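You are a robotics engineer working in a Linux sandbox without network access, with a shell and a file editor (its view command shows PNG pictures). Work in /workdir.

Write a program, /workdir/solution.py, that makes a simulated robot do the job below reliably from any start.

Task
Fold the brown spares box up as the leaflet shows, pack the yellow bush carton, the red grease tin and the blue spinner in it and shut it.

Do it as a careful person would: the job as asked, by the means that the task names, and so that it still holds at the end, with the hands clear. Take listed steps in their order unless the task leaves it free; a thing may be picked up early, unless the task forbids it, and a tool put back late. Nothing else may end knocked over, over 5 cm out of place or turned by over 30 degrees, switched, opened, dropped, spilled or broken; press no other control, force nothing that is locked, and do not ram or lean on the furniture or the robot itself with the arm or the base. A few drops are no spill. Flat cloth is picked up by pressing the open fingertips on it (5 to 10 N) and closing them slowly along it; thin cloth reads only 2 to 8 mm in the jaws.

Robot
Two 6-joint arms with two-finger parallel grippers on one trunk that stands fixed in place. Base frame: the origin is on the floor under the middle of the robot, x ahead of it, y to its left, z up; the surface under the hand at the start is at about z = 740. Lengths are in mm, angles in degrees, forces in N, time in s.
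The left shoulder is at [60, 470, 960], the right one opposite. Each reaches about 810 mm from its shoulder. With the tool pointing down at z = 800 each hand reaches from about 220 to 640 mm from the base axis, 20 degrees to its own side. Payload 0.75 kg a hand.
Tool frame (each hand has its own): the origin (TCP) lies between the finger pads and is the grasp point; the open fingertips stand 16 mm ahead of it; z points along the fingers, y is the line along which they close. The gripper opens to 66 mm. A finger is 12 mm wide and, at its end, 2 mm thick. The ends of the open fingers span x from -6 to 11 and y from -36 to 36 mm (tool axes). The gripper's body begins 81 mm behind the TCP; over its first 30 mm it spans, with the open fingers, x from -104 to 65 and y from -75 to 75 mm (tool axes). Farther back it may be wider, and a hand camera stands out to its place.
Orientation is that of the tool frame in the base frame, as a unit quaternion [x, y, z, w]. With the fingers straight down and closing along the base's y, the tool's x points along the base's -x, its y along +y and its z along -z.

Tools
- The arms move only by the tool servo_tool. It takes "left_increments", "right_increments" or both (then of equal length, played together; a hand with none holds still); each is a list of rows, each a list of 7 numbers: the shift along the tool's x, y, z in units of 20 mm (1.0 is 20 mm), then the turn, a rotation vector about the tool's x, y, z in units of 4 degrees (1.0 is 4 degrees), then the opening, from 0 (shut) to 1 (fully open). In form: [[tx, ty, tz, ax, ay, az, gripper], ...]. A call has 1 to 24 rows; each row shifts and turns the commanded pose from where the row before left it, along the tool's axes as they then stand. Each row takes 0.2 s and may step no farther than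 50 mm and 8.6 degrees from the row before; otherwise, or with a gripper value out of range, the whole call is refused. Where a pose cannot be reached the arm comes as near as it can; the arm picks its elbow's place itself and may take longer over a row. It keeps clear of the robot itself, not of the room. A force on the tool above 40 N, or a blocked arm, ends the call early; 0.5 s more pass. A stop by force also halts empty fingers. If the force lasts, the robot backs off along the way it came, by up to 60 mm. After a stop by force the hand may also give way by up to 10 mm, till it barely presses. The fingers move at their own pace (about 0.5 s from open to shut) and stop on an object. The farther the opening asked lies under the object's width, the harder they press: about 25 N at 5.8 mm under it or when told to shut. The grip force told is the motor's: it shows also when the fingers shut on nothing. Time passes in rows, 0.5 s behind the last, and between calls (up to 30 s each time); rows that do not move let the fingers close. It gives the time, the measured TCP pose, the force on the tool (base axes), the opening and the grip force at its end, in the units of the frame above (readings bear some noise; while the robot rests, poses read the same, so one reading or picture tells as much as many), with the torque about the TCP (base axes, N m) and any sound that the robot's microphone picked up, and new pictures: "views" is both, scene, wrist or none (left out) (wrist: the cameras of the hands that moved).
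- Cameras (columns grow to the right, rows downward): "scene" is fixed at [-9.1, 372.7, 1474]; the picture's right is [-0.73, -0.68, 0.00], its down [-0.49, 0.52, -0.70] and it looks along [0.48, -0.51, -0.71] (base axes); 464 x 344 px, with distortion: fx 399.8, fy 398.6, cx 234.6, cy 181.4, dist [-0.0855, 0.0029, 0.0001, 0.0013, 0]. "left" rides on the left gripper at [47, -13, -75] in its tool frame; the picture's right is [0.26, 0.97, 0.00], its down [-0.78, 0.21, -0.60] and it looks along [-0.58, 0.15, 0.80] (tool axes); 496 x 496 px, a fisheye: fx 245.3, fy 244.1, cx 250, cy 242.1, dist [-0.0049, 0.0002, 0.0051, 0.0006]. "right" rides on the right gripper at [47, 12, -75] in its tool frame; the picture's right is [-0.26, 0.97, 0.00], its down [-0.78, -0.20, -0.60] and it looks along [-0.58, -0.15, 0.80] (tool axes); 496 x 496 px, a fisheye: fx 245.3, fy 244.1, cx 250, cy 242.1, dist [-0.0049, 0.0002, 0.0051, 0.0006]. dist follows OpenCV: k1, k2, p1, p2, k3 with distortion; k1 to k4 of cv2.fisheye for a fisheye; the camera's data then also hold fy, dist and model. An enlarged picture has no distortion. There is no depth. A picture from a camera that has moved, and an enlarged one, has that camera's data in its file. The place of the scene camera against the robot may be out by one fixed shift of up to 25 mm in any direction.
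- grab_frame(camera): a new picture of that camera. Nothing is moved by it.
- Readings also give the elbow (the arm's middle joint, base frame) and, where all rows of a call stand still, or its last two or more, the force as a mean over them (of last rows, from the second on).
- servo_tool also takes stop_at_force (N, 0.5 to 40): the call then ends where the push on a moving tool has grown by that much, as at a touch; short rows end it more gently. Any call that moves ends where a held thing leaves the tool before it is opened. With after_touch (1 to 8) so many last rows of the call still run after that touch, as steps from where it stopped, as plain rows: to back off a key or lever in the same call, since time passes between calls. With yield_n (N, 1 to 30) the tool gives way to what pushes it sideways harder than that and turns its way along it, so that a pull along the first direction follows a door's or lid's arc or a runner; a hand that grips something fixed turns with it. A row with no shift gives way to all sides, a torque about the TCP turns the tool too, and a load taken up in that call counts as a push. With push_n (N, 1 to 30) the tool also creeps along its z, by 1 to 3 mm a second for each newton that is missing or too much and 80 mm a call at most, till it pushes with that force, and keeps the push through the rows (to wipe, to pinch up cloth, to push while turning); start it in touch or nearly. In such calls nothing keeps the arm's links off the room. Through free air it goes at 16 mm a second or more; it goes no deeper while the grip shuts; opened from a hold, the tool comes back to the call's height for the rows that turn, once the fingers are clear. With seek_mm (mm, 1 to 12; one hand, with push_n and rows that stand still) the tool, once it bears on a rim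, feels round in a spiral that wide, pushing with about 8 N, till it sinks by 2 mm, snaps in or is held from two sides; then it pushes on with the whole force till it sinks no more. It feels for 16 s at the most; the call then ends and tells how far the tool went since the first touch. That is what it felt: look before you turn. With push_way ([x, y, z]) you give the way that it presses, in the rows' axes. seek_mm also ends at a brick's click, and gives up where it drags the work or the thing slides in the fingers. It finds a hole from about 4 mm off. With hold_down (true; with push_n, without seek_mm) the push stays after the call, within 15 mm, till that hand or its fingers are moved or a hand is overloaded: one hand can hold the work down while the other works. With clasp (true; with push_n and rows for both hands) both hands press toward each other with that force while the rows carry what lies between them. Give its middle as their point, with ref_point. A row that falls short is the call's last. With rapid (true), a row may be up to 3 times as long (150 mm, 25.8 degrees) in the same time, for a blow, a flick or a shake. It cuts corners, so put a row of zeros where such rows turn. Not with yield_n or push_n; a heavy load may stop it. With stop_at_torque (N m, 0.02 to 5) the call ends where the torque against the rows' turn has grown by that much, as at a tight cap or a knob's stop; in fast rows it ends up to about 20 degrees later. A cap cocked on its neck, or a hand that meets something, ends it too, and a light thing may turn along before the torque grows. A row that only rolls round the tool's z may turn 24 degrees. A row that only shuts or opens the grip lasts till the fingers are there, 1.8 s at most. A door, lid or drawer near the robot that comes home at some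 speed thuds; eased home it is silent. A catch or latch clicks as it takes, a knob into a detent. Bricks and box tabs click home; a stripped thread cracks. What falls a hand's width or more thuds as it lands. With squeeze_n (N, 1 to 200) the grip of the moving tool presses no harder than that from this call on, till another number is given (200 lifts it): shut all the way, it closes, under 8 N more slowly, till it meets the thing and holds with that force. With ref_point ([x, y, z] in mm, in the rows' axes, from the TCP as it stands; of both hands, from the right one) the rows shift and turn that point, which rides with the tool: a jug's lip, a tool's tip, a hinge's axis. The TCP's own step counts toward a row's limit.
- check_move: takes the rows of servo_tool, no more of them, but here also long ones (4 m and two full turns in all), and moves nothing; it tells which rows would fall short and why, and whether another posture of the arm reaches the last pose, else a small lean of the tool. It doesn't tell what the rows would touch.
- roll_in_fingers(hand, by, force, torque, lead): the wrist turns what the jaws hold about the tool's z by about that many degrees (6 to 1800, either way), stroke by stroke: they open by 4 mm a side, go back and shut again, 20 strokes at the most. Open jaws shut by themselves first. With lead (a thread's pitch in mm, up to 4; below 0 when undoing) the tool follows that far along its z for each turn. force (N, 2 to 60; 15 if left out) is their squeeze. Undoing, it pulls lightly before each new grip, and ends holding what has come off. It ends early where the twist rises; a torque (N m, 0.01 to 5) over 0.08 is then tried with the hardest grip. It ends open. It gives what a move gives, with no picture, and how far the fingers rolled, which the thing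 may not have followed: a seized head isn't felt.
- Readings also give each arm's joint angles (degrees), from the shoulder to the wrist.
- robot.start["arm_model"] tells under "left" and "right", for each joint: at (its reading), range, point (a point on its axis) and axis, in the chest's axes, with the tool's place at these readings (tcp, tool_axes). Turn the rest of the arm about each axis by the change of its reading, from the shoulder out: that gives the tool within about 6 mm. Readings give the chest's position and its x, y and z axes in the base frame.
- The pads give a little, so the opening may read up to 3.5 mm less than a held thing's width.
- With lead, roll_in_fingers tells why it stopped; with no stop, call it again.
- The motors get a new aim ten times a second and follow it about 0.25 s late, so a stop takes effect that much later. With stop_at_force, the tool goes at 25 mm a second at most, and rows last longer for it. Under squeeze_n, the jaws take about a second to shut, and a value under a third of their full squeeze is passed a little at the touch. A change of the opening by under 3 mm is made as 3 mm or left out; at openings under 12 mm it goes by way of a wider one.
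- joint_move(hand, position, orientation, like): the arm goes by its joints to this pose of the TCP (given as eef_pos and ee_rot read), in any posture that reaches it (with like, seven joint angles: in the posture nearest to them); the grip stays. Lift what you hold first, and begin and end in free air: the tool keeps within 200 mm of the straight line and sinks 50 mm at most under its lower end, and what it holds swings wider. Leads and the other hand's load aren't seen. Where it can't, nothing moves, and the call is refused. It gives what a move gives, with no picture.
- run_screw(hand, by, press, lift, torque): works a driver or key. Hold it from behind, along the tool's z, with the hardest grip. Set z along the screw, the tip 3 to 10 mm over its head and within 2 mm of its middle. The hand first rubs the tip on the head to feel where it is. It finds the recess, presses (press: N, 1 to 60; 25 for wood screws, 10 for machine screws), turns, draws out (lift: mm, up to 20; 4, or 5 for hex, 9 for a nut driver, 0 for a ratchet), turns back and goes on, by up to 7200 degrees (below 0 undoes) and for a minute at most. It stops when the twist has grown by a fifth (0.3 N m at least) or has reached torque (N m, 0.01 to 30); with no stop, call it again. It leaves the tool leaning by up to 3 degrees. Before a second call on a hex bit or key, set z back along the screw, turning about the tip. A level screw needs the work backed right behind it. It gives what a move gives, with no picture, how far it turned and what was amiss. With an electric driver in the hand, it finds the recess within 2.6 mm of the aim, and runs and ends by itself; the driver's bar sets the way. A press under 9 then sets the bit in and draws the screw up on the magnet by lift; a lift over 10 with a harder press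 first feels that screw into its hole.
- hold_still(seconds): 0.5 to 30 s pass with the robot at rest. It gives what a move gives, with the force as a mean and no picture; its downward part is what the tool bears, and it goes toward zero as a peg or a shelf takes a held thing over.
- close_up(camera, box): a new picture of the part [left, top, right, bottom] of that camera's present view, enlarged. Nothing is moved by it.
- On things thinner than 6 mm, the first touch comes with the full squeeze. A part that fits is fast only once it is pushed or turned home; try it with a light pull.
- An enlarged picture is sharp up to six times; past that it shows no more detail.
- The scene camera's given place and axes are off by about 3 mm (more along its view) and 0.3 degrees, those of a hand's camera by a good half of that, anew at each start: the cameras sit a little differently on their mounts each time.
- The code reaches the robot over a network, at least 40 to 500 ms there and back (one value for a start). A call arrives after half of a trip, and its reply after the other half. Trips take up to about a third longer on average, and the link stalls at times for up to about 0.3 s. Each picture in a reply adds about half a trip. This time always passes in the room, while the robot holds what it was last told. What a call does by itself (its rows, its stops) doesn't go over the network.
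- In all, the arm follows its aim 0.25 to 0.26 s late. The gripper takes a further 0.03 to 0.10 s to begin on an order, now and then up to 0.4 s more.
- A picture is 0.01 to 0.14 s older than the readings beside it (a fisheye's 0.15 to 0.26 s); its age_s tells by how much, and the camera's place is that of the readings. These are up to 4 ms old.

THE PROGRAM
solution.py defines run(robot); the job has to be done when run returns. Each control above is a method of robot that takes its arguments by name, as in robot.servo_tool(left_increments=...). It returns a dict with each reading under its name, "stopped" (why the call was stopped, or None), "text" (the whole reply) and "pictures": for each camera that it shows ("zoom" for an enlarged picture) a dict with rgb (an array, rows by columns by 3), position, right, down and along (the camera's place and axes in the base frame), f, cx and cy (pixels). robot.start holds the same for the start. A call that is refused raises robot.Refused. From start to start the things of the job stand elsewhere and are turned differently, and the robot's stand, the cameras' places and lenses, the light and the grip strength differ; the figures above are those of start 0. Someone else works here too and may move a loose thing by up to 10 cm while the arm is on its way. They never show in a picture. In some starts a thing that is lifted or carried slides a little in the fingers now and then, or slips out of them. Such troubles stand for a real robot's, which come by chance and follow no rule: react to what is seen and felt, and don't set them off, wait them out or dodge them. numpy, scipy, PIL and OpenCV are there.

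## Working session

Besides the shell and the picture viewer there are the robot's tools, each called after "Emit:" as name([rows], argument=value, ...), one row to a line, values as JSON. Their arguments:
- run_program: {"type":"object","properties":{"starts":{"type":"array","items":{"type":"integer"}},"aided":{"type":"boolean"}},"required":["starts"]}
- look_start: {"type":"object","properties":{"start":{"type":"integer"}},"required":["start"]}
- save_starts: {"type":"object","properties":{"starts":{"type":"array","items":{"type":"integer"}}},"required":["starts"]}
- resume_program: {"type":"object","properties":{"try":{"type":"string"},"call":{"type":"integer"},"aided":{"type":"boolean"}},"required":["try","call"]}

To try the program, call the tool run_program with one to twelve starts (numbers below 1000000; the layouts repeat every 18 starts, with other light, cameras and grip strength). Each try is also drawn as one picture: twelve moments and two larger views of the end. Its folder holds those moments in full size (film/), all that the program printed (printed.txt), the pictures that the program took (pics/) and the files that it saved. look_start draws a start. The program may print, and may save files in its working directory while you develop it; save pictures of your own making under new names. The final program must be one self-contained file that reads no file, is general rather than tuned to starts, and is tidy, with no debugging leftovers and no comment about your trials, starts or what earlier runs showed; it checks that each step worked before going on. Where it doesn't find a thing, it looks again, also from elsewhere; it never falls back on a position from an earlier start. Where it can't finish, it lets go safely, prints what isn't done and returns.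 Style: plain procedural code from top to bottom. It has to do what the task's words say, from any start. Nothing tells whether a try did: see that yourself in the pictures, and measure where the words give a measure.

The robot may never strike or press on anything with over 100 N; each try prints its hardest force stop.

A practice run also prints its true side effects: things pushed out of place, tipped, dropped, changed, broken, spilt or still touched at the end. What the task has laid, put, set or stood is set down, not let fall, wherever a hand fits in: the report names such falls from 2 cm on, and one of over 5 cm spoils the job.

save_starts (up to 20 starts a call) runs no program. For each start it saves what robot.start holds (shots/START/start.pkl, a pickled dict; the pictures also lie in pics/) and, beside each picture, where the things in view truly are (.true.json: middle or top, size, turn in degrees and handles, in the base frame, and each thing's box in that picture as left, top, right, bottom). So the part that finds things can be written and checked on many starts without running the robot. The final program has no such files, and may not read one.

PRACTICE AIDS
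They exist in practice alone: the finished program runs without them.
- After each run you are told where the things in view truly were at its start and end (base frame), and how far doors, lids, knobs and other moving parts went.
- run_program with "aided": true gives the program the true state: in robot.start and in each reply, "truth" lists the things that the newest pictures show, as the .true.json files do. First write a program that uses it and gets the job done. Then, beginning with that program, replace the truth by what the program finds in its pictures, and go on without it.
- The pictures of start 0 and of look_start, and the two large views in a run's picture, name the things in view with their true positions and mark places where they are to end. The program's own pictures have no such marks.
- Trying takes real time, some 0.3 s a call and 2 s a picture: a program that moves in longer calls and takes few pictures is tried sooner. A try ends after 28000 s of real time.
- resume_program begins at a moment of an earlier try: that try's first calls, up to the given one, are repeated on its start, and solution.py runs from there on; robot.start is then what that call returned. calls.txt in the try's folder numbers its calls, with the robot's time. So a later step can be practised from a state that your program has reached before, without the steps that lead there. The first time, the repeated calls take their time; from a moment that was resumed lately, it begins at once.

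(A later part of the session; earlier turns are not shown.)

```bash
cd /workdir; cat src/b_vision.py
```

```text
# ---------------------------------------------------------------- the blank

HALF = 1.5
FLOOR = BOARD_TOP + HALF
SIDE_OUTLINE = [(81.5, -83.5), (132.3, -83.5), (132.3, 83.5), (81.5, 83.5)]
EAR_OUTLINE = [(85, 83.5), (130.8, 83.5), (130.8, 123), (120.8, 143), (85, 143)]
WING_OUTLINE = [(77.5, -294.5), (120, -278), (120, -192), (112, -175), (103, -161), (95, -151.5), (86, -146), (77.5, -144.5)]
SLOT_OUTLINE = [(26.5, 77.5), (26.5, 82.3), (63, 82.3), (63, 77.5)]


def mirrored(outline, x=-1, y=1):
    return [(x * u, y * v) for u, v in outline][::x * y]


def symmetric(half):
    return half + mirrored(half)


# name: (parent, a point on the crease, the crease's axis, outline), all as they lie in the flat blank
PANELS = {
    'floor': (None, None, None, symmetric([(81.5, -86.5), (81.5, 86.5)])),
    'near side': ('floor', -81.5 * X, Y, mirrored(SIDE_OUTLINE)),
    'far side': ('floor', 81.5 * X, -Y, SIDE_OUTLINE),
    'near front ear': ('near side', 83.5 * Y, X, mirrored(EAR_OUTLINE)),
    'far front ear': ('far side', 83.5 * Y, X, EAR_OUTLINE),
    'near back ear': ('near side', -83.5 * Y, -X, mirrored(EAR_OUTLINE, -1, -1)),
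    'far back ear': ('far side', -83.5 * Y, -X, mirrored(EAR_OUTLINE, 1, -1)),
    'front wall': ('floor', 86.5 * Y, X, symmetric([(81.5, 86.5), (83, 93), (83, 137.8)])),
    'wall top': ('front wall', 137.8 * Y, X, symmetric([(79, 137.8), (79, 144.6)])),
    'inner wall': ('wall top', 144.6 * Y, X,
                   symmetric([(79, 144.6), (76, 193.8), (62, 193.8), (60, 196.8), (30, 196.8), (28, 193.8)])),
    'back wall': ('floor', -86.5 * Y, -X, symmetric([(81.5, -138), (81.5, -86.5)])),
    'lid': ('back wall', -138 * Y, -X, symmetric([(77.5, -301), (77.5, -138)])),
    'near wing': ('lid', -77.5 * X, Y, mirrored(WING_OUTLINE)),
    'far wing': ('lid', 77.5 * X, -Y, WING_OUTLINE),
    'tuck flap': ('lid', -301 * Y, -X, symmetric([(61, -343), (72, -301)])),
}
SIDE = {-1: 'near', 1: 'far'}


def rim_points():
    """Points round every panel: their panel, place and direction, whether they are corners, and each panel's loops."""
    panels, places, directions, corners, loops = [], [], [], [], []
    for index, (name, (_, _, _, outline)) in enumerate(PANELS.items()):
        loops.append([])
        for loop in [outline] + [SLOT_OUTLINE, mirrored(SLOT_OUTLINE)] * (name == 'floor'):
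            first = len(places)
            for start, end in zip(loop, loop[1:] + loop[:1]):
                start, end = vec(*start, 0), vec(*end, 0)
                for share in np.linspace(0, 1, int(length(end - start) / 4) + 1, endpoint=False):
                    panels.append(index)
                    places.append(start + (end - start) * share)
                    directions.append(unit(end - start))
                    corners.append(share == 0)
            loops[-1].append(slice(first, len(places)))
    return np.array(panels), np.array(places), np.array(directions), np.array(corners), loops


RIM_PANEL, RIM, RIM_DIRECTION, RIM_CORNER, RIM_LOOPS = rim_points()


def panel_frames(angles):
    """For each panel, the motion that takes it from the flat blank to where these crease angles put it."""
    frames = {'floor': ROOM}
    for name, (parent, point, axis, _) in list(PANELS.items())[1:]:
        turn = rotation(axis * float(angles[name]))
        frames[name] = compose(frames[parent], (point - turn @ point, turn))
    return frames


def folded(points, panels, angles):
    origins, axes = map(np.array, zip(*panel_frames(angles).values()))
    return origins[panels] + np.einsum('nij,nj->ni', axes[panels], points)


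def angles_with(changes):
    return {**BOX['angles'], **changes}


# ---------------------------------------------------------------- pictures

def project(view, eye, points):
    """Pixels of points, for a pose of the hand given in the same frame as they are."""
    position, axes = compose(eye, view['mount'])
    local = (points - position) @ axes
    radius = np.hypot(local[..., 0], local[..., 1]) + 1e-9
    angle = np.arctan2(radius, local[..., 2])
    square = np.minimum(angle, 1.3) ** 2
    scale = angle * np.polyval([*view['dist'][::-1], 1], square) / radius
    return local[..., :2] * scale[..., None] * [view['f'], view['fy']] + [view['cx'], view['cy']]


def sample(image, pixels):
    pixels = np.atleast_3d(pixels.T).T.astype(np.float32) if pixels.ndim == 2 else pixels.astype(np.float32)
    return cv2.remap(image, pixels[..., 0], pixels[..., 1], cv2.INTER_LINEAR).squeeze()


def block(xs, ys, zs):
    return np.array(np.meshgrid(*[np.linspace(*span, 4) for span in (xs, ys, zs)])).reshape(3, -1).T


def arm_parts(hand, whole):
    """Convex pieces that hold the fingers, or the whole hand and forearm, as points in the base frame."""
    position, axes = as_true(hand, reading(hand))
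    half = gap(hand) / 2
    parts = [np.array([(x, side * (half + y), 16 - back) for back, low, high, thick in
                       ((-1, -5, 12, 3), (40, -21, 18, 20), (62, -31, 23, 27), (90, -31, 27, 30))
                       for x in np.linspace(low, high, 4) for y in (back * 0.06 - 1, thick)]) for side in (-1, 1)]
    if whole:
        parts += [block((-40, 40), (-82, 82), (-135, -60)), block((-118, 75), (-42, 42), (-160, -62)),
                  block((-50, 50), (-50, 50), (-245, -125))]
    parts = [position + part @ axes.T for part in parts]
    if whole:
        points, _ = joint_axes(hand, (position, axes))
        parts += [np.concatenate([point + block(*[(-45, 45)] * 3) for point in pair])
                  for pair in zip(np.linspace(points[3], points[2], 4), np.linspace(points[3], points[2], 4)[1:])]
    return parts


def eye_pose(read, joints, errors):
    """The pose of the hand that agrees with what its camera sees."""
    return compose(true_pose(read, *joints, errors), (errors[9:12], rotation(errors[12:15])))


def picture(hand):
    """A picture of the hand's camera, with the hand's pose and the pixels that no arm covers."""
    wait(0.5)
    shot = call('grab_frame', camera=hand)['pictures'][hand]
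    read = reading(hand)
    view = {key: shot[key] for key in ('f', 'fy', 'cx', 'cy', 'dist', 'rgb')}
    view.update(hand=hand, read=read, eye=eye_pose(read, joint_axes(hand, read), ARM[hand]['errors']),
                mount=within(read, (vec(*shot['position']), np.column_stack([shot[key] for key in ('right', 'down', 'along')]))))
    rows, columns = view['rgb'].shape[:2]
    clear = np.zeros((rows, columns), np.uint8)
    cv2.circle(clear, (int(view['cx']), int(view['cy'])), 258, 1, -1)
    clear[int(rows * 0.85):] = 0
    for each in HANDS:
        for part in arm_parts(each, each != hand):
            pixels = project(view, view['eye'], part)
            pixels = pixels[np.linalg.norm(pixels - [view['cx'], view['cy']], axis=1) < 1.9 * view['f']]
            if len(pixels) > 2:
                cv2.fillConvexPoly(clear, cv2.convexHull(pixels.astype(np.int32)), 0)
    view['clear'] = cv2.erode(clear, np.ones((5, 5), np.uint8), borderValue=0).astype(np.float32)
    return view


def from_above(view, eye, image, middle, half_size, scale):
    """An image laid out on the level plane through middle, and the place of its first pixel."""
    corner = middle - vec(*half_size, 0)
    ys, xs = np.mgrid[:int(2 * half_size[1] / scale), :int(2 * half_size[0] / scale)] * scale
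    return sample(image, project(view, eye, corner + np.dstack([xs, ys, 0 * xs]))), corner


def cardness(view):
    """About 1 where the picture has the colour of card, -1 where it has not, 0 where an arm hides it."""
    rgb = cv2.GaussianBlur(view['rgb'].astype(np.float32), (0, 0), 1)
    warmth = (rgb[..., 0] - rgb[..., 2]) / (rgb[..., 0] + rgb[..., 2] + 20)
    middle, span = ARM[view['hand']].get('warmth', (0.11, 0.1))
    return np.float32(np.clip((warmth - middle) / span, -1, 1) * view['clear'])


# ---------------------------------------------------------------- seeing the box

def silhouette(to_pixels, angles, shape):
    mask = np.zeros(shape, np.uint8)
    for layer in (-HALF, 0, HALF):
        pixels = np.round(to_pixels(folded(RIM + layer * Z, RIM_PANEL, angles)) * 16).astype(np.int32)
        for loops in RIM_LOOPS:
            cv2.fillPoly(mask, [pixels[loop] for loop in loops], 1, shift=4)
    return mask.astype(np.float32)


def outline(view, eye, angles):
    """The rim points that bound the box in a picture: their panels, places in the blank, pixels and outward normals."""
    middle = folded(RIM, RIM_PANEL, angles)
    direction = folded(RIM + RIM_DIRECTION, RIM_PANEL, angles) - middle
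    normal = folded(RIM + Z, RIM_PANEL, angles) - middle
    aside = np.cross(direction, middle - compose(eye, view['mount'])[0])
    aside *= (np.sign((aside * np.cross(direction, normal)).sum(1)) / np.linalg.norm(aside, axis=1))[:, None]
    layer = HALF * np.sign((aside * normal).sum(1))[:, None]
    edge = middle + layer * normal
    pixels = project(view, eye, edge)
    outward = (project(view, eye, edge + direction) - pixels)[:, ::-1] * [1, -1]
    stretch = np.linalg.norm(outward, axis=1)
    outward *= (np.sign(((project(view, eye, edge + aside) - pixels) * outward).sum(1)) / stretch)[:, None]
    mask = silhouette(lambda points: project(view, eye, points), angles, view['clear'].shape)
    keep = ~RIM_CORNER & (stretch > 0.25) & (sample(view['clear'], pixels) > 0.99)
    for distance in (2, 3.5):
        keep &= sample(mask, pixels + distance * outward) < 0.5
    return RIM_PANEL[keep], (RIM + layer * Z)[keep], pixels[keep], outward[keep]


def edge_offsets(view, image, pixels, outward, reach):
    """How far along each normal the picture falls from light to dark, and whether it does so clearly."""
    steps = np.arange(-reach - 1.5, reach + 1.6, 0.5)
    lines = pixels[:, None] + outward[:, None] * steps[:, None]
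    profile, clear = sample(image, lines), sample(view['clear'], lines)
    fall = (profile[:, :-4] - profile[:, 4:]) * (clear[:, :-4] * clear[:, 4:] > 0.99)
    steps = steps[2:-2]
    best = np.argmax((fall * np.exp(-0.5 * (steps / reach) ** 2))[:, 1:-1], axis=1) + 1
    rows = np.arange(len(pixels))
    before, peak, after = (fall[rows, best + shift] for shift in (-1, 0, 1))
    offsets = steps[best] + 0.5 * np.clip(0.5 * (after - before) / np.maximum(2 * peak - before - after, 1e-3), -1, 1)
    return offsets, peak > 5 + 0.07 * profile[rows, best]


def fit_box(view, eye, angles, box_spread, hand_spread, angle_spread, reaches):
    """Moves the box, the hand and some creases, each within its spread, till the outline lies on the picture's edges.

    Gives the box's shift, the hand's pose in the shifted box frame, the angles, and the counts of
    outline points that are in view and that found their edge.
    """
    image = cv2.GaussianBlur(view['rgb'][..., 0].astype(np.float32), (0, 0), 0.7)
    spread = np.r_[np.repeat(box_spread, [2, 1]), np.repeat(hand_spread, 3), 0.3, list(angle_spread.values())]
    change = np.zeros(len(spread))

    def state(values):
        return (within(flat_pose(*values[:3]), shifted(eye, values[3:9])),
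                {**angles, **{name: angles[name] + value for name, value in zip(angle_spread, values[10:])}})

    def misses(values):
        pose, bent = state(values)
        return ((project(view, pose, folded(points, panels, bent)) - edges) * outward).sum(1) + values[9]

    for reach in reaches:
        panels, points, pixels, outward = outline(view, *state(change))
        if len(points) < 20:
            return change[:3], *state(change), 0, 0
        offsets, found = edge_offsets(view, image, pixels, outward, reach)
        edges = pixels + outward * offsets[:, None]
        miss = misses(change)
        slopes = np.stack([(misses(change + 0.01 * step) - miss) / 0.01 for step in np.eye(len(change))], axis=1)
        step = np.zeros(len(change))
        for _ in range(5):
            weights = 0.3 * found / (1 + ((miss + slopes @ step) / max(reach / 4, 0.8)) ** 2) ** 2
            step = -np.linalg.solve((slopes.T * weights) @ slopes + np.diag(spread ** -2.0),
                                    (slopes.T * weights) @ miss + change / spread ** 2)
        change += step
    return change[:3], *state(change), len(points), int((found & (abs(misses(change)) < 1.2)).sum())


def search_box(view, frame, angles, distance, turn):
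    """The box frame, within that distance and turn of the given one, with card inside its silhouette and board round it."""
    scale, half_size = 2.5, vec(260, 420)
    eye = within(frame, view['eye'])
    camera = compose(eye, view['mount'])[0]
    colour = cardness(view)
    brightness = cv2.GaussianBlur(view['rgb'].astype(np.float32).mean(2), (0, 0), 1)
    dark = np.clip(4 - 4 * brightness / np.median(brightness[colour > 0.5].tolist() + [150]), 0, 1)
    (card, corner), (other, _), (board, _) = (
        from_above(view, eye, np.float32(np.maximum(image, 0)), -HALF * Z, half_size + distance, scale)
        for image in (colour, -colour, -colour * dark))
    shape = (2 * half_size[::-1] / scale).astype(int)
    best = (-np.inf,)
    for yaw in np.arange(-turn, turn + 1, 2.5):
        def to_pixels(points):
            rays = points @ rot(Z, yaw).T - camera
            return ((camera + rays * (camera[2] + HALF) / np.maximum(-rays[:, 2:], 40))[:, :2] + half_size) / scale
        inside = silhouette(to_pixels, angles, shape)
        ring = cv2.dilate(inside, np.ones((13, 13), np.uint8)) - inside
        core = cv2.erode(inside, np.ones((13, 13), np.uint8))
        _, score, _, place = cv2.minMaxLoc(sum(cv2.matchTemplate(image, weights, cv2.TM_CCORR) for image, weights in
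                                               ((card, 0.5 * (inside - core - ring)), (other, -inside), (board, ring))))
        best = max(best, (score, *(corner[:2] + half_size + scale * vec(*place)), yaw))
    return compose(frame, flat_pose(*best[1:]))
```

```bash
cd /workdir; cat src/c_look.py
```

```text
LOOK_POSE = {'left': (vec(-10, 70, 150), down(-25)), 'right': (vec(-10, -50, 150), down(25)),
             'lid': (vec(-10, -250, 300), down(20))}
REST_POSE = {'left': (vec(320, 330, 1000), down()), 'right': (vec(330, -380, 1050), down())}


def rest(hand):
    travel(hand, *REST_POSE[hand], frame=ROOM)


def in_reach(hand, position, axes):
    """The nearest place toward the hand's resting place at which this pose of the box frame is easy to take."""
    goal = within(BOX['frame'], REST_POSE[hand])[0]
    for share in np.arange(0, 1, 0.04):
        place = position + (goal - position) * [share, share, 0]
        if strain(hand, compose(BOX['frame'], (place, axes))) == 0:
            break
    return place, axes


def best_fit(view, frame, expected, box_spread, reaches):
    """The box frame and the angles that fit a picture best, and the share of the outline that found its edge.

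    The creases just moved are tried at their expected angles and at several shares of the way there.
    """
    before = BOX['angles']
    spread = {name: 5 if name in expected else 0.8 for name in before if name in expected or before[name] > 5}
    fits = []
    for share in (1, 1.3, 0.8, 0.6, 0.4, 0.2, 0) if expected else (1,):
        angles = angles_with({name: before[name] + share * (goal - before[name]) for name, goal in expected.items()})
        shift, _, angles, count, found = fit_box(view, within(frame, view['eye']), angles, box_spread, (0.4, 0.12), spread, reaches)
        fits.append((count - 1.2 * found + 6 * (share != 1), compose(frame, flat_pose(*shift)), angles, found / max(count, 60)))
    return min(fits, key=lambda fit: fit[0])[1:]


def measure(view, expected):
    """Brings the box's frame and angles up to date by a picture. Tells whether the box was made out in it."""
    fit = best_fit(view, BOX['frame'], expected, (2, 0.7), (10, 7, 5, 3, 2, 2))
    if fit[2] < 0.75:
        frame = search_box(view, BOX['frame'], angles_with(expected), 170, 25)
        fit = max(fit, best_fit(view, frame, expected, (10, 3), (14, 10, 7, 5, 3, 2, 2)), key=lambda each: each[2])
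    if fit[2] > 0.55:
        BOX['frame'], BOX['angles'] = fit[:2]
    return fit[2] > 0.55


def look(hand, expected=None):
    """Measures where the box is and how its creases stand; expected holds the angles of those just moved."""
    position, axes = LOOK_POSE['lid' if hand == 'right' and BOX['lid is up'] else hand]
    for offset in ((0, 0, 0), (25, 0, 50), (-25, 0, 100)):
        travel(hand, *in_reach(hand, position + offset, axes), OPEN)
        if measure(picture(hand), expected or {}):
            return
    raise Trouble('the box could not be made out')


def angle(name):
    return BOX['angles'][name]


# ---------------------------------------------------------------- learning the arms' errors from the flat blank

FIRST_SIGHTS = {
    'right': [((-20, -50, 170), down(10)), ((0, 0, 120), down(30, 90)), ((0, -20, 110), down(50)),
              ((-40, 0, 130), rot(Y, -30) @ down(0, 45)), ((-30, -50, 110), rot(Y, 25) @ down(0, -60))],
    'left': [((-20, 130, 200), down(-25)), ((0, 130, 140), down(-20, -90)), ((0, 130, 130), down(-50)),
             ((-30, 150, 150), rot(Y, -25) @ down(-15, -45)), ((-20, 150, 150), rot(Y, 20) @ down(-20, -45))]}
SECOND_SIGHTS = {
    'right': [LOOK_POSE['lid'], ((-20, -260, 110), down(45)), ((-70, -20, 100), down(8, -90)),
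              ((0, -120, 120), rot(Y, 25) @ down(0, -45)), ((-50, -100, 120), rot(Y, -30) @ down(0, 45)),
              ((50, -40, 110), down(22, 90)), ((0, -40, 90), down(45)), LOOK_POSE['right']],
    'left': [((0, 50, 90), down(-45)), ((30, 20, 110), down(-22, 90)), ((0, 130, 120), rot(Y, 20) @ down(0, 30)),
             ((0, 90, 100), down()), ((-50, 60, 110), down(-10, -90)),
             ((-30, 100, 120), rot(Y, -30) @ down(0, -45)), LOOK_POSE['left']]}
OVERVIEWS = [vec(400, -170, 1040), vec(450, -280, 1040), vec(360, -60, 1040)]
TOUCH_GIVE = 0.0
SIGHTS, TOUCHES, PLACES = [], [], []


def sight_blank(view, distance, turn):
    """The hand's pose against the flat blank by this picture, and the blank's rough place; None if it is not made out."""
    frame = search_box(view, BOX['frame'], BOX['angles'], distance, turn)
    _, eye, _, count, found = fit_box(view, within(frame, view['eye']), BOX['angles'], (0.01, 0.01), (30, 6), {},
                                      (24, 18, 12, 8, 6, 4, 3, 2, 2))
    if found < max(0.6 * count, 60):
        return None
    inside = silhouette(lambda points: project(view, eye, points), BOX['angles'], view['clear'].shape)
    ring = cv2.dilate(inside, np.ones((15, 15), np.uint8)) - cv2.dilate(inside, np.ones((5, 5), np.uint8))
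    card, board = (np.median(view['rgb'][part * view['clear'] > 0], axis=0) for part in (inside, ring))
    warm, cold = ((colour[0] - colour[2]) / (colour[0] + colour[2] + 20) for colour in (card, board))
    ARM[view['hand']].update(warmth=((warm + cold) / 2, (warm - cold) / 3), white=board / board.mean())
    return eye, frame


def find_blank():
    for position in OVERVIEWS:
        travel('right', position, down(), OPEN, ROOM)
        seen = sight_blank(picture('right'), 250, 40)
        if seen:
            BOX['frame'] = seen[1]
            return
    raise Trouble('the flat blank was not found')


def solve_errors():
    """Fits the errors of both arms and the blank's places to all sights and touches. Gives each sight's misfit."""
    def unpack(values):
        return dict(zip(HANDS, values[:2 * len(ERROR_SPREAD)].reshape(2, -1))), values[2 * len(ERROR_SPREAD):].reshape(-1, 3)

    def misfits(values):
        errors, places = unpack(values)
        return np.concatenate(
            [difference(eye_pose(read, joints, errors[hand]), compose(flat_pose(*places[place], FLOOR), eye)) * [1, 1, 1, 3, 3, 3] / 0.6
             for hand, read, joints, eye, place in SIGHTS] +
            [[(compose(true_pose(read, *joints, errors[hand]), (TIP, np.eye(3)))[0][2] - FLOOR - HALF + TOUCH_GIVE) / 0.3]
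             for hand, read, joints in TOUCHES] + [errors[hand] / ERROR_SPREAD for hand in HANDS])

    fit = least_squares(misfits, np.concatenate([ARM[hand]['errors'] for hand in HANDS] + PLACES), loss='soft_l1', f_scale=2)
    errors, PLACES[:] = unpack(fit.x)
    for hand in HANDS:
        ARM[hand]['errors'] = errors[hand]
    BOX['frame'] = flat_pose(*PLACES[-1], FLOOR)
    return np.sqrt((fit.fun[:6 * len(SIGHTS)].reshape(-1, 6) ** 2).mean(1))


def calibrate(sights):
    """Shows the blank to both hands from several sides and fits the arms' errors to what they see."""
    earlier = len(SIGHTS)
    PLACES.append(vec(*BOX['frame'][0][:2], heading(BOX['frame'][1])))
    try:
        for hand, poses in sights.items():
            for position, axes in poses:
                travel(hand, *in_reach(hand, vec(*position), axes), OPEN)
                view = picture(hand)
                seen = sight_blank(view, 70, 15)
                if seen:
                    SIGHTS.append((hand, view['read'], joint_axes(hand, view['read']), seen[0], len(PLACES) - 1))
            rest(hand)
            need(sum(sight[0] == hand for sight in SIGHTS[earlier:]) >= 3, 'a hand did not make out the blank')
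        need(np.sort(solve_errors()[earlier:])[-2] < 5, 'the sights of the blank do not agree')
    except Trouble:
        del SIGHTS[earlier:], PLACES[-1]
        raise


def feel_height(hand, spots):
    """Presses on the flat blank, to learn how low the fingertips truly are."""
    spot = min((vec(*spot, HALF) for spot in spots), key=lambda spot: strain(hand, compose(BOX['frame'], (spot, down()))))
    press(hand, spot, down(), 14)
    TOUCHES.append((hand, reading(hand), joint_axes(hand, reading(hand))))
    lift_off(hand)
    rest(hand)
    solve_errors()


def get_bearings():
    rest('left')
    find_blank()
    calibrate(FIRST_SIGHTS)
    feel_height('right', [(0, -30), (0, -200), (0, 50)])
    BOX['goal'] = complex(min(388, BOX['frame'][0][0] + 26), 0)
```

```bash
cd /workdir; cat src/d_things.py
```

```text
# ---------------------------------------------------------------- the three things

# colours (lowest hue, highest hue, least saturation) from plain to doubtful, length and width, squeeze, place in the box
THINGS = {
    'blue spinner': ([(195, 245, 0.3), (195, 245, 0.2)], (42, 42), 16, (28, -5)),
    'red grease tin': ([(-20, 14, 0.35), (-25, 14, 0.18)], (44, 44), 18, (-25, -40)),
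    'yellow bush carton': ([(43, 70, 0.42), (34, 70, 0.62), (47, 70, 0.17), (39, 70, 0.5)], (56, 36), 8, (-28, 22)),
}
THING_HEIGHT = 20.0
SURVEYS = [(vec(420, 150, 1000), down()), (vec(490, 170, 1000), rot(Y, -20) @ down()), (vec(330, 380, 1000), down()),
           (vec(350, 50, 1000), down(-20)), (vec(470, 380, 1000), rot(Y, -15) @ down())]
PARKING = [(320, 350), (320, 430), (320, 510), (320, 590), (400, 350), (400, 430), (400, 510)]
PACKING_LEAN = -16
SEEN, PARKED = {}, {}


def footprints(mask, camera):
    """The rectangles round the footprints of the plump blots of a mask that is laid out at the things' half height."""
    mask = cv2.morphologyEx(np.uint8(mask), cv2.MORPH_CLOSE, np.ones((5, 5), np.uint8))
    solid = np.zeros_like(mask)
    cv2.drawContours(solid, cv2.findContours(mask, cv2.RETR_EXTERNAL, cv2.CHAIN_APPROX_SIMPLE)[0], -1, 1, -1)
    solid = cv2.morphologyEx(solid, cv2.MORPH_OPEN, cv2.getStructuringElement(cv2.MORPH_ELLIPSE, (11, 11)))
    for contour in cv2.findContours(solid, cv2.RETR_EXTERNAL, cv2.CHAIN_APPROX_SIMPLE)[0]:
        hull = cv2.convexHull(contour)[:, 0]
        area, footprint = cv2.intersectConvexConvex(
            *(np.float32(hull + (hull - camera[:2]) * level * THING_HEIGHT / camera[2]) for level in (-0.5, 0.5)))
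        if area > 400 and cv2.contourArea(contour) > 0.75 * cv2.contourArea(hull):
            yield cv2.minAreaRect(footprint)


def spot_thing(view, name, middle, half_size):
    """The place and the heading of the length of a thing in that part of the room, or None."""
    colours, size = THINGS[name][:2]
    white = ARM[view['hand']]['white'].astype(np.float32)
    rgb, corner = from_above(view, view['eye'], cv2.GaussianBlur(view['rgb'] / white / 255, (0, 0), 0.8), middle, half_size, 1)
    clear, _ = from_above(view, view['eye'], view['clear'], middle, half_size, 1)
    hue, saturation, value = cv2.split(cv2.cvtColor(rgb, cv2.COLOR_RGB2HSV))
    mask, found = False, []
    for low, high, least in colours:
        mask |= ((hue - low) % 360 < high - low) & (saturation > least) & (value > 0.1) & (clear > 0.5)
        for centre, sides, turn in footprints(mask, compose(view['eye'], view['mount'])[0] - corner):
            excess = vec(max(sides), min(sides)) - size
            if abs(excess).max() < 14:
                found.append((length(excess), corner + vec(*centre, 0), turn + 90 * (sides[1] > sides[0])))
    return min(found, key=lambda each: each[0])[1:] if found else None


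def survey(names):
    """Looks over the table till each of these things has been seen."""
    missing = set(names)
    for position, axes in SURVEYS:
        travel('left', position, axes, OPEN, ROOM)
        view = picture('left')
        for name in THINGS:
            seen = spot_thing(view, name, vec(450, 200, BOARD_TOP + 8), vec(280, 450))
            if seen:
                SEEN[name] = seen
                missing.discard(name)
        if not missing:
            return
    raise Trouble('the ' + ' and the '.join(missing) + ' could not be found')


def choose_grasp(name, goal, goal_turns, leans):
    """The easiest tool axes for taking a thing and for setting it down at goal, and the width taken; or None."""
    place, lengthwise = SEEN[name]
    long, wide = THINGS[name][1]
    ways = [(turn, wide, 0, 10 * abs(cos(turn))) for turn in range(-180, 180, 30)] if long == wide else \
        [(lengthwise + turn, long if turn % 180 else wide, turn % 180, 40 * bool(turn % 180)) for turn in (0, 90, 180, 270)]
    options = []
    for turn, width, extra_turn, cost in ways:
        fingers = [place + side * reach * rot(Z, turn) @ Y for side in (-1, 1) for reach in (OPEN / 2, OPEN / 2 + 9)]
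        room = min([length((finger - SEEN[other][0])[:2]) - THINGS[other][1][0] / 2
                    for finger in fingers for other in SEEN if other != name] + [99])
        for lean in leans:
            taking = hand_axes(turn, lean)
            if strain('left', (place, taking)) < 10:
                for rank, goal_turn in enumerate(goal_turns):
                    setting = hand_axes(goal_turn + extra_turn, lean)
                    if strain('left', (goal, setting)) < 10:
                        total = cost + 50 * (rank // 2) + abs(lean) + 5 * max(16 - room, 0) + 3 * strain('left', (place, taking)) + \
                            3 * strain('left', (goal, setting)) + abs(posture('left', (place, taking))[3]) / 20 + \
                            abs(posture('left', (goal, setting))[3]) / 20
                        options.append((total, taking, setting, width))
    return min(options, key=lambda option: option[0])[1:] if options else None


def grasp_point(place, axes, ground):
    """Where the tip goes to hold a thing that stands at place on ground of that height."""
    height = ground + 5 + 5 * abs(axes[2, 0])
    return vec(*place[:2], height) - axes[:, 2] * [1, 1, 0] * (height - ground - THING_HEIGHT / 2) / -axes[2, 2]


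def hover(name, axes):
    """Looks at a thing from just above. Tells whether it is where it was thought to be."""
    place, lengthwise = SEEN[name]
    travel('left', place - 65 * axes[:, 2], axes, OPEN, ROOM)
    seen = spot_thing(picture('left'), name, place, vec(90, 90))
    if seen is None:
        survey([name])
        return False
    SEEN[name] = seen
    long, wide = THINGS[name][1]
    return length(seen[0] - place) < 10 and (long == wide or abs(sin(seen[1] - lengthwise)) < 0.12)


def close_on(name, axes, width):
    """Lowers the open fingers round a thing and grips it. Tells whether they hold it; if not, they let go and rise."""
    high, low = (grasp_point(SEEN[name][0], axes, ground) for ground in (BOARD_TOP, TABLE_TOP))
    settle('left', high + 28 * Z, axes, 1.5, frame=ROOM)
    for position in (high + 14 * Z, high + 7 * Z, high):
        settle('left', position, axes, 2, 1, ROOM, 7)
        if tip('left', ROOM)[0][2] > position[2] + 4.5:
            break
    else:
        to('left', low - Z, axes, frame=ROOM, step=4)
        if tip('left', ROOM)[0][2] > low[2] + 1.5:
            to('left', high, axes, frame=ROOM)
        grip('left', 0, THINGS[name][2], 7)
        if abs(gap('left') - width) < 7:
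            ARM['left']['carries'] = name
            to('left', high + 30 * Z, axes, frame=ROOM, step=12)
            return True
        grip('left', OPEN)
    to('left', high + 45 * Z, axes, frame=ROOM)
    return False


def take(name, goal, goal_turns, leans):
    """Grips a thing and lifts it a little. Gives the tool axes for setting it down at goal, or None if there are none."""
    for _ in range(9):
        grasp = choose_grasp(name, goal, goal_turns, leans)
        if grasp is None:
            return None
        if hover(name, grasp[0]):
            finer = choose_grasp(name, goal, goal_turns, leans)
            axes, setting, width = finer if finer and np.trace(finer[0].T @ grasp[0]) > 2.95 else grasp
            if close_on(name, axes, width):
                return setting
    raise Trouble('the ' + name + ' could not be picked up')


def nudge(name):
    """The right hand pushes a thing toward the left one."""
    rest('left')
    place = within(BOX['frame'], (SEEN[name][0], np.eye(3)))[0]
    ways = [BOX['frame'][1].T @ rot(Z, turn) @ Y for turn in (35, 15, 0)]
    pushed = any(shove(vec(*(place - 46 * way)[:2], -HALF), 85 * way) for way in ways)
    rest('right')
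    need(pushed, 'the ' + name + ' is out of reach')
    survey([name])


def carry(position, axes):
    width = gap('left')
    travel('left', position, axes, frame=ROOM)
    need(gap('left') > width - 8, 'a thing slipped out of the fingers')


def set_down(position, axes):
    settle('left', position + 7 * Z, axes, 1.2, 2, ROOM, 12)
    need(gap('left') > 25, 'a thing slipped out of the fingers')
    to('left', position - Z, axes, frame=ROOM, step=3)
    ARM['left']['carries'] = None
    grip('left', gap('left') + 9)
    to('left', position + 25 * Z, axes, frame=ROOM, step=12)
    to('left', position + 25 * Z - 45 * axes[:, 2], axes, frame=ROOM)


def free_place():
    """A bare spot of the table beside the work."""
    travel('left', *SURVEYS[2], OPEN, ROOM)
    view = picture('left')
    colour = cardness(view)
    places = [vec(*spot, TABLE_TOP) for spot in PARKING]
    places = [place for place in places if all(length((place - seen[0])[:2]) > 65 for seen in SEEN.values())]
    return max(places, key=lambda place: min((from_above(view, view['eye'], colour, place, vec(40, 35), 2)[0] > -0.3).mean(), 0.97))


def park(name):
    """Sets a thing aside, clear of the folding."""
    place = free_place()
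    for _ in range(4):
        axes = take(name, place, (-90, 90, 0), range(-46, 27, 4))
        if axes is not None:
            break
        nudge(name)
    need(axes is not None, 'the ' + name + ' is out of reach')
    position = grasp_point(place, axes, TABLE_TOP)
    carry(position + 38 * Z, axes)
    set_down(position, axes)
    SEEN[name] = place + THING_HEIGHT / 2 * Z, 90
    hover(name, axes)
    need(length((SEEN[name][0] - place)[:2]) < 25, 'the ' + name + ' is not where it was set down')
    PARKED[name] = place


def clear_the_board():
    survey(THINGS)
    for name in sorted(THINGS, key=lambda name: -SEEN[name][0][1]):
        if name not in PARKED or length((SEEN[name][0] - PARKED[name])[:2]) > 25:
            park(name)
    rest('left')


def is_inside(name):
    place, _ = within(BOX['frame'], (SEEN[name][0], np.eye(3)))
    long, wide = THINGS[name][1]
    turn = SEEN[name][1] - heading(BOX['frame'][1])
    extent = vec(long, long) if long == wide else abs(vec(cos(turn), sin(turn))) * long + abs(vec(sin(turn), cos(turn))) * wide
    return (abs(place[:2] - [0, -2]) + extent / 2).max() < 70


def pack(name):
    place = compose(BOX['frame'], (vec(*THINGS[name][3], HALF), np.eye(3)))[0]
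    turns = [heading(BOX['frame'][1]) - 90]
    axes = take(name, place, turns, [PACKING_LEAN])
    if axes is None:
        park(name)
        axes = take(name, place, turns, [PACKING_LEAN])
    need(axes is not None, 'the ' + name + ' is out of reach')
    position = grasp_point(place, axes, place[2])
    before = compose(BOX['frame'], (vec(THINGS[name][3][0], 150, 0), np.eye(3)))[0]
    if length((SEEN[name][0] - BOX['frame'][0])[:2]) < 150:
        to('left', vec(*tip('left', ROOM)[0][:2], position[2] + 64), frame=ROOM)
    else:
        carry(vec(*before[:2], position[2] + 27), axes)
    carry(vec(*before[:2], position[2] + 64), axes)
    carry(position + 64 * Z, axes)
    set_down(position, axes)
    SEEN[name] = place + THING_HEIGHT / 2 * Z, heading(BOX['frame'][1]) + 90


def lies_inside(name):
    """Looks into the box, from more than one place if the thing was last known to be there."""
    for offset in ((0, 0, 0), (20, -30, 30), (-30, 0, 60)):
        travel('left', *in_reach('left', LOOK_POSE['left'][0] + offset, LOOK_POSE['left'][1]), OPEN)
        seen = spot_thing(picture('left'), name, BOX['frame'][0] + (HALF + THING_HEIGHT / 2) * Z, vec(110, 110))
        if seen:
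            SEEN[name] = seen
        if seen or not is_inside(name):
            return is_inside(name)
    return False


def pack_things():
    lift_off('left')
    rest('right')
    for name in THINGS:
        for attempts in range(3, -1, -1):
            look('left')
            if lies_inside(name):
                break
            need(attempts, 'the ' + name + ' does not lie in the box')
            travel('left', vec(-30, 200, 120), down(-16, -60))
            pack(name)


# ---------------------------------------------------------------- bringing the blank within reach of both hands

# points of the blank's edge that can be pushed, with their inward directions, as complex numbers
PUSH_POINTS = [(-343j, 1j)] + [(complex(side * u, v), -side) for side in (-1, 1)
                               for u, v in ((120, -235), (130.8, -120), (132.3, -70), (132.3, -20), (132.3, 40))]


def slid(place, turn, point, push):
    """The place and the turn (complex numbers) of the blank after a point of its edge has been pushed along."""
    for _ in range(8):
        lever = turn * (point + 75j)
        contact = place + turn * point + push / 8
        turn = turn * np.exp(1j * (np.conj(lever) * push / 8).imag / (155 ** 2 + abs(lever) ** 2))
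        place = contact - turn * point
    return place, turn


def square_blank():
    """Pushes the blank by its edges, each time where a push gains most, till it lies square at its place."""
    def distance(place, turn):
        off = place - BOX['goal']
        return off.real ** 2 + (off.imag * (0.4 if off.imag < 0 else 1)) ** 2 + (300 * np.angle(turn)) ** 2

    points = list(PUSH_POINTS)
    for _ in range(14):
        look('right')
        place, turn = complex(*BOX['frame'][0][:2]), np.exp(1j * np.radians(heading(BOX['frame'][1])))
        off = place - BOX['goal']
        if -6 < off.real < 10 and -12 < off.imag < 40 and abs(heading(BOX['frame'][1])) < 2.5:
            return
        pushes = [(point, inward, inward * way * np.exp(1j * np.radians(slant)))
                  for point, inward in points or PUSH_POINTS for slant in range(-24, 25, 4) for way in range(8, 141, 6)]
        point, inward, push = min(pushes, key=lambda push: distance(*slid(place, turn, push[0], turn * push[2])))
        way = unit(vec(push.real, push.imag, 0))
        if not shove(vec(point.real, point.imag, -HALF) - 18 * way, (abs(push) + 11) * way):
            points = [each for each in points if each[0] != point]
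    raise Trouble('the blank did not come to its place')


def place_blank():
    square_blank()
    calibrate(SECOND_SIGHTS)
    feel_height('right', [(0, -30)])
    feel_height('left', [(0, 70)])
```

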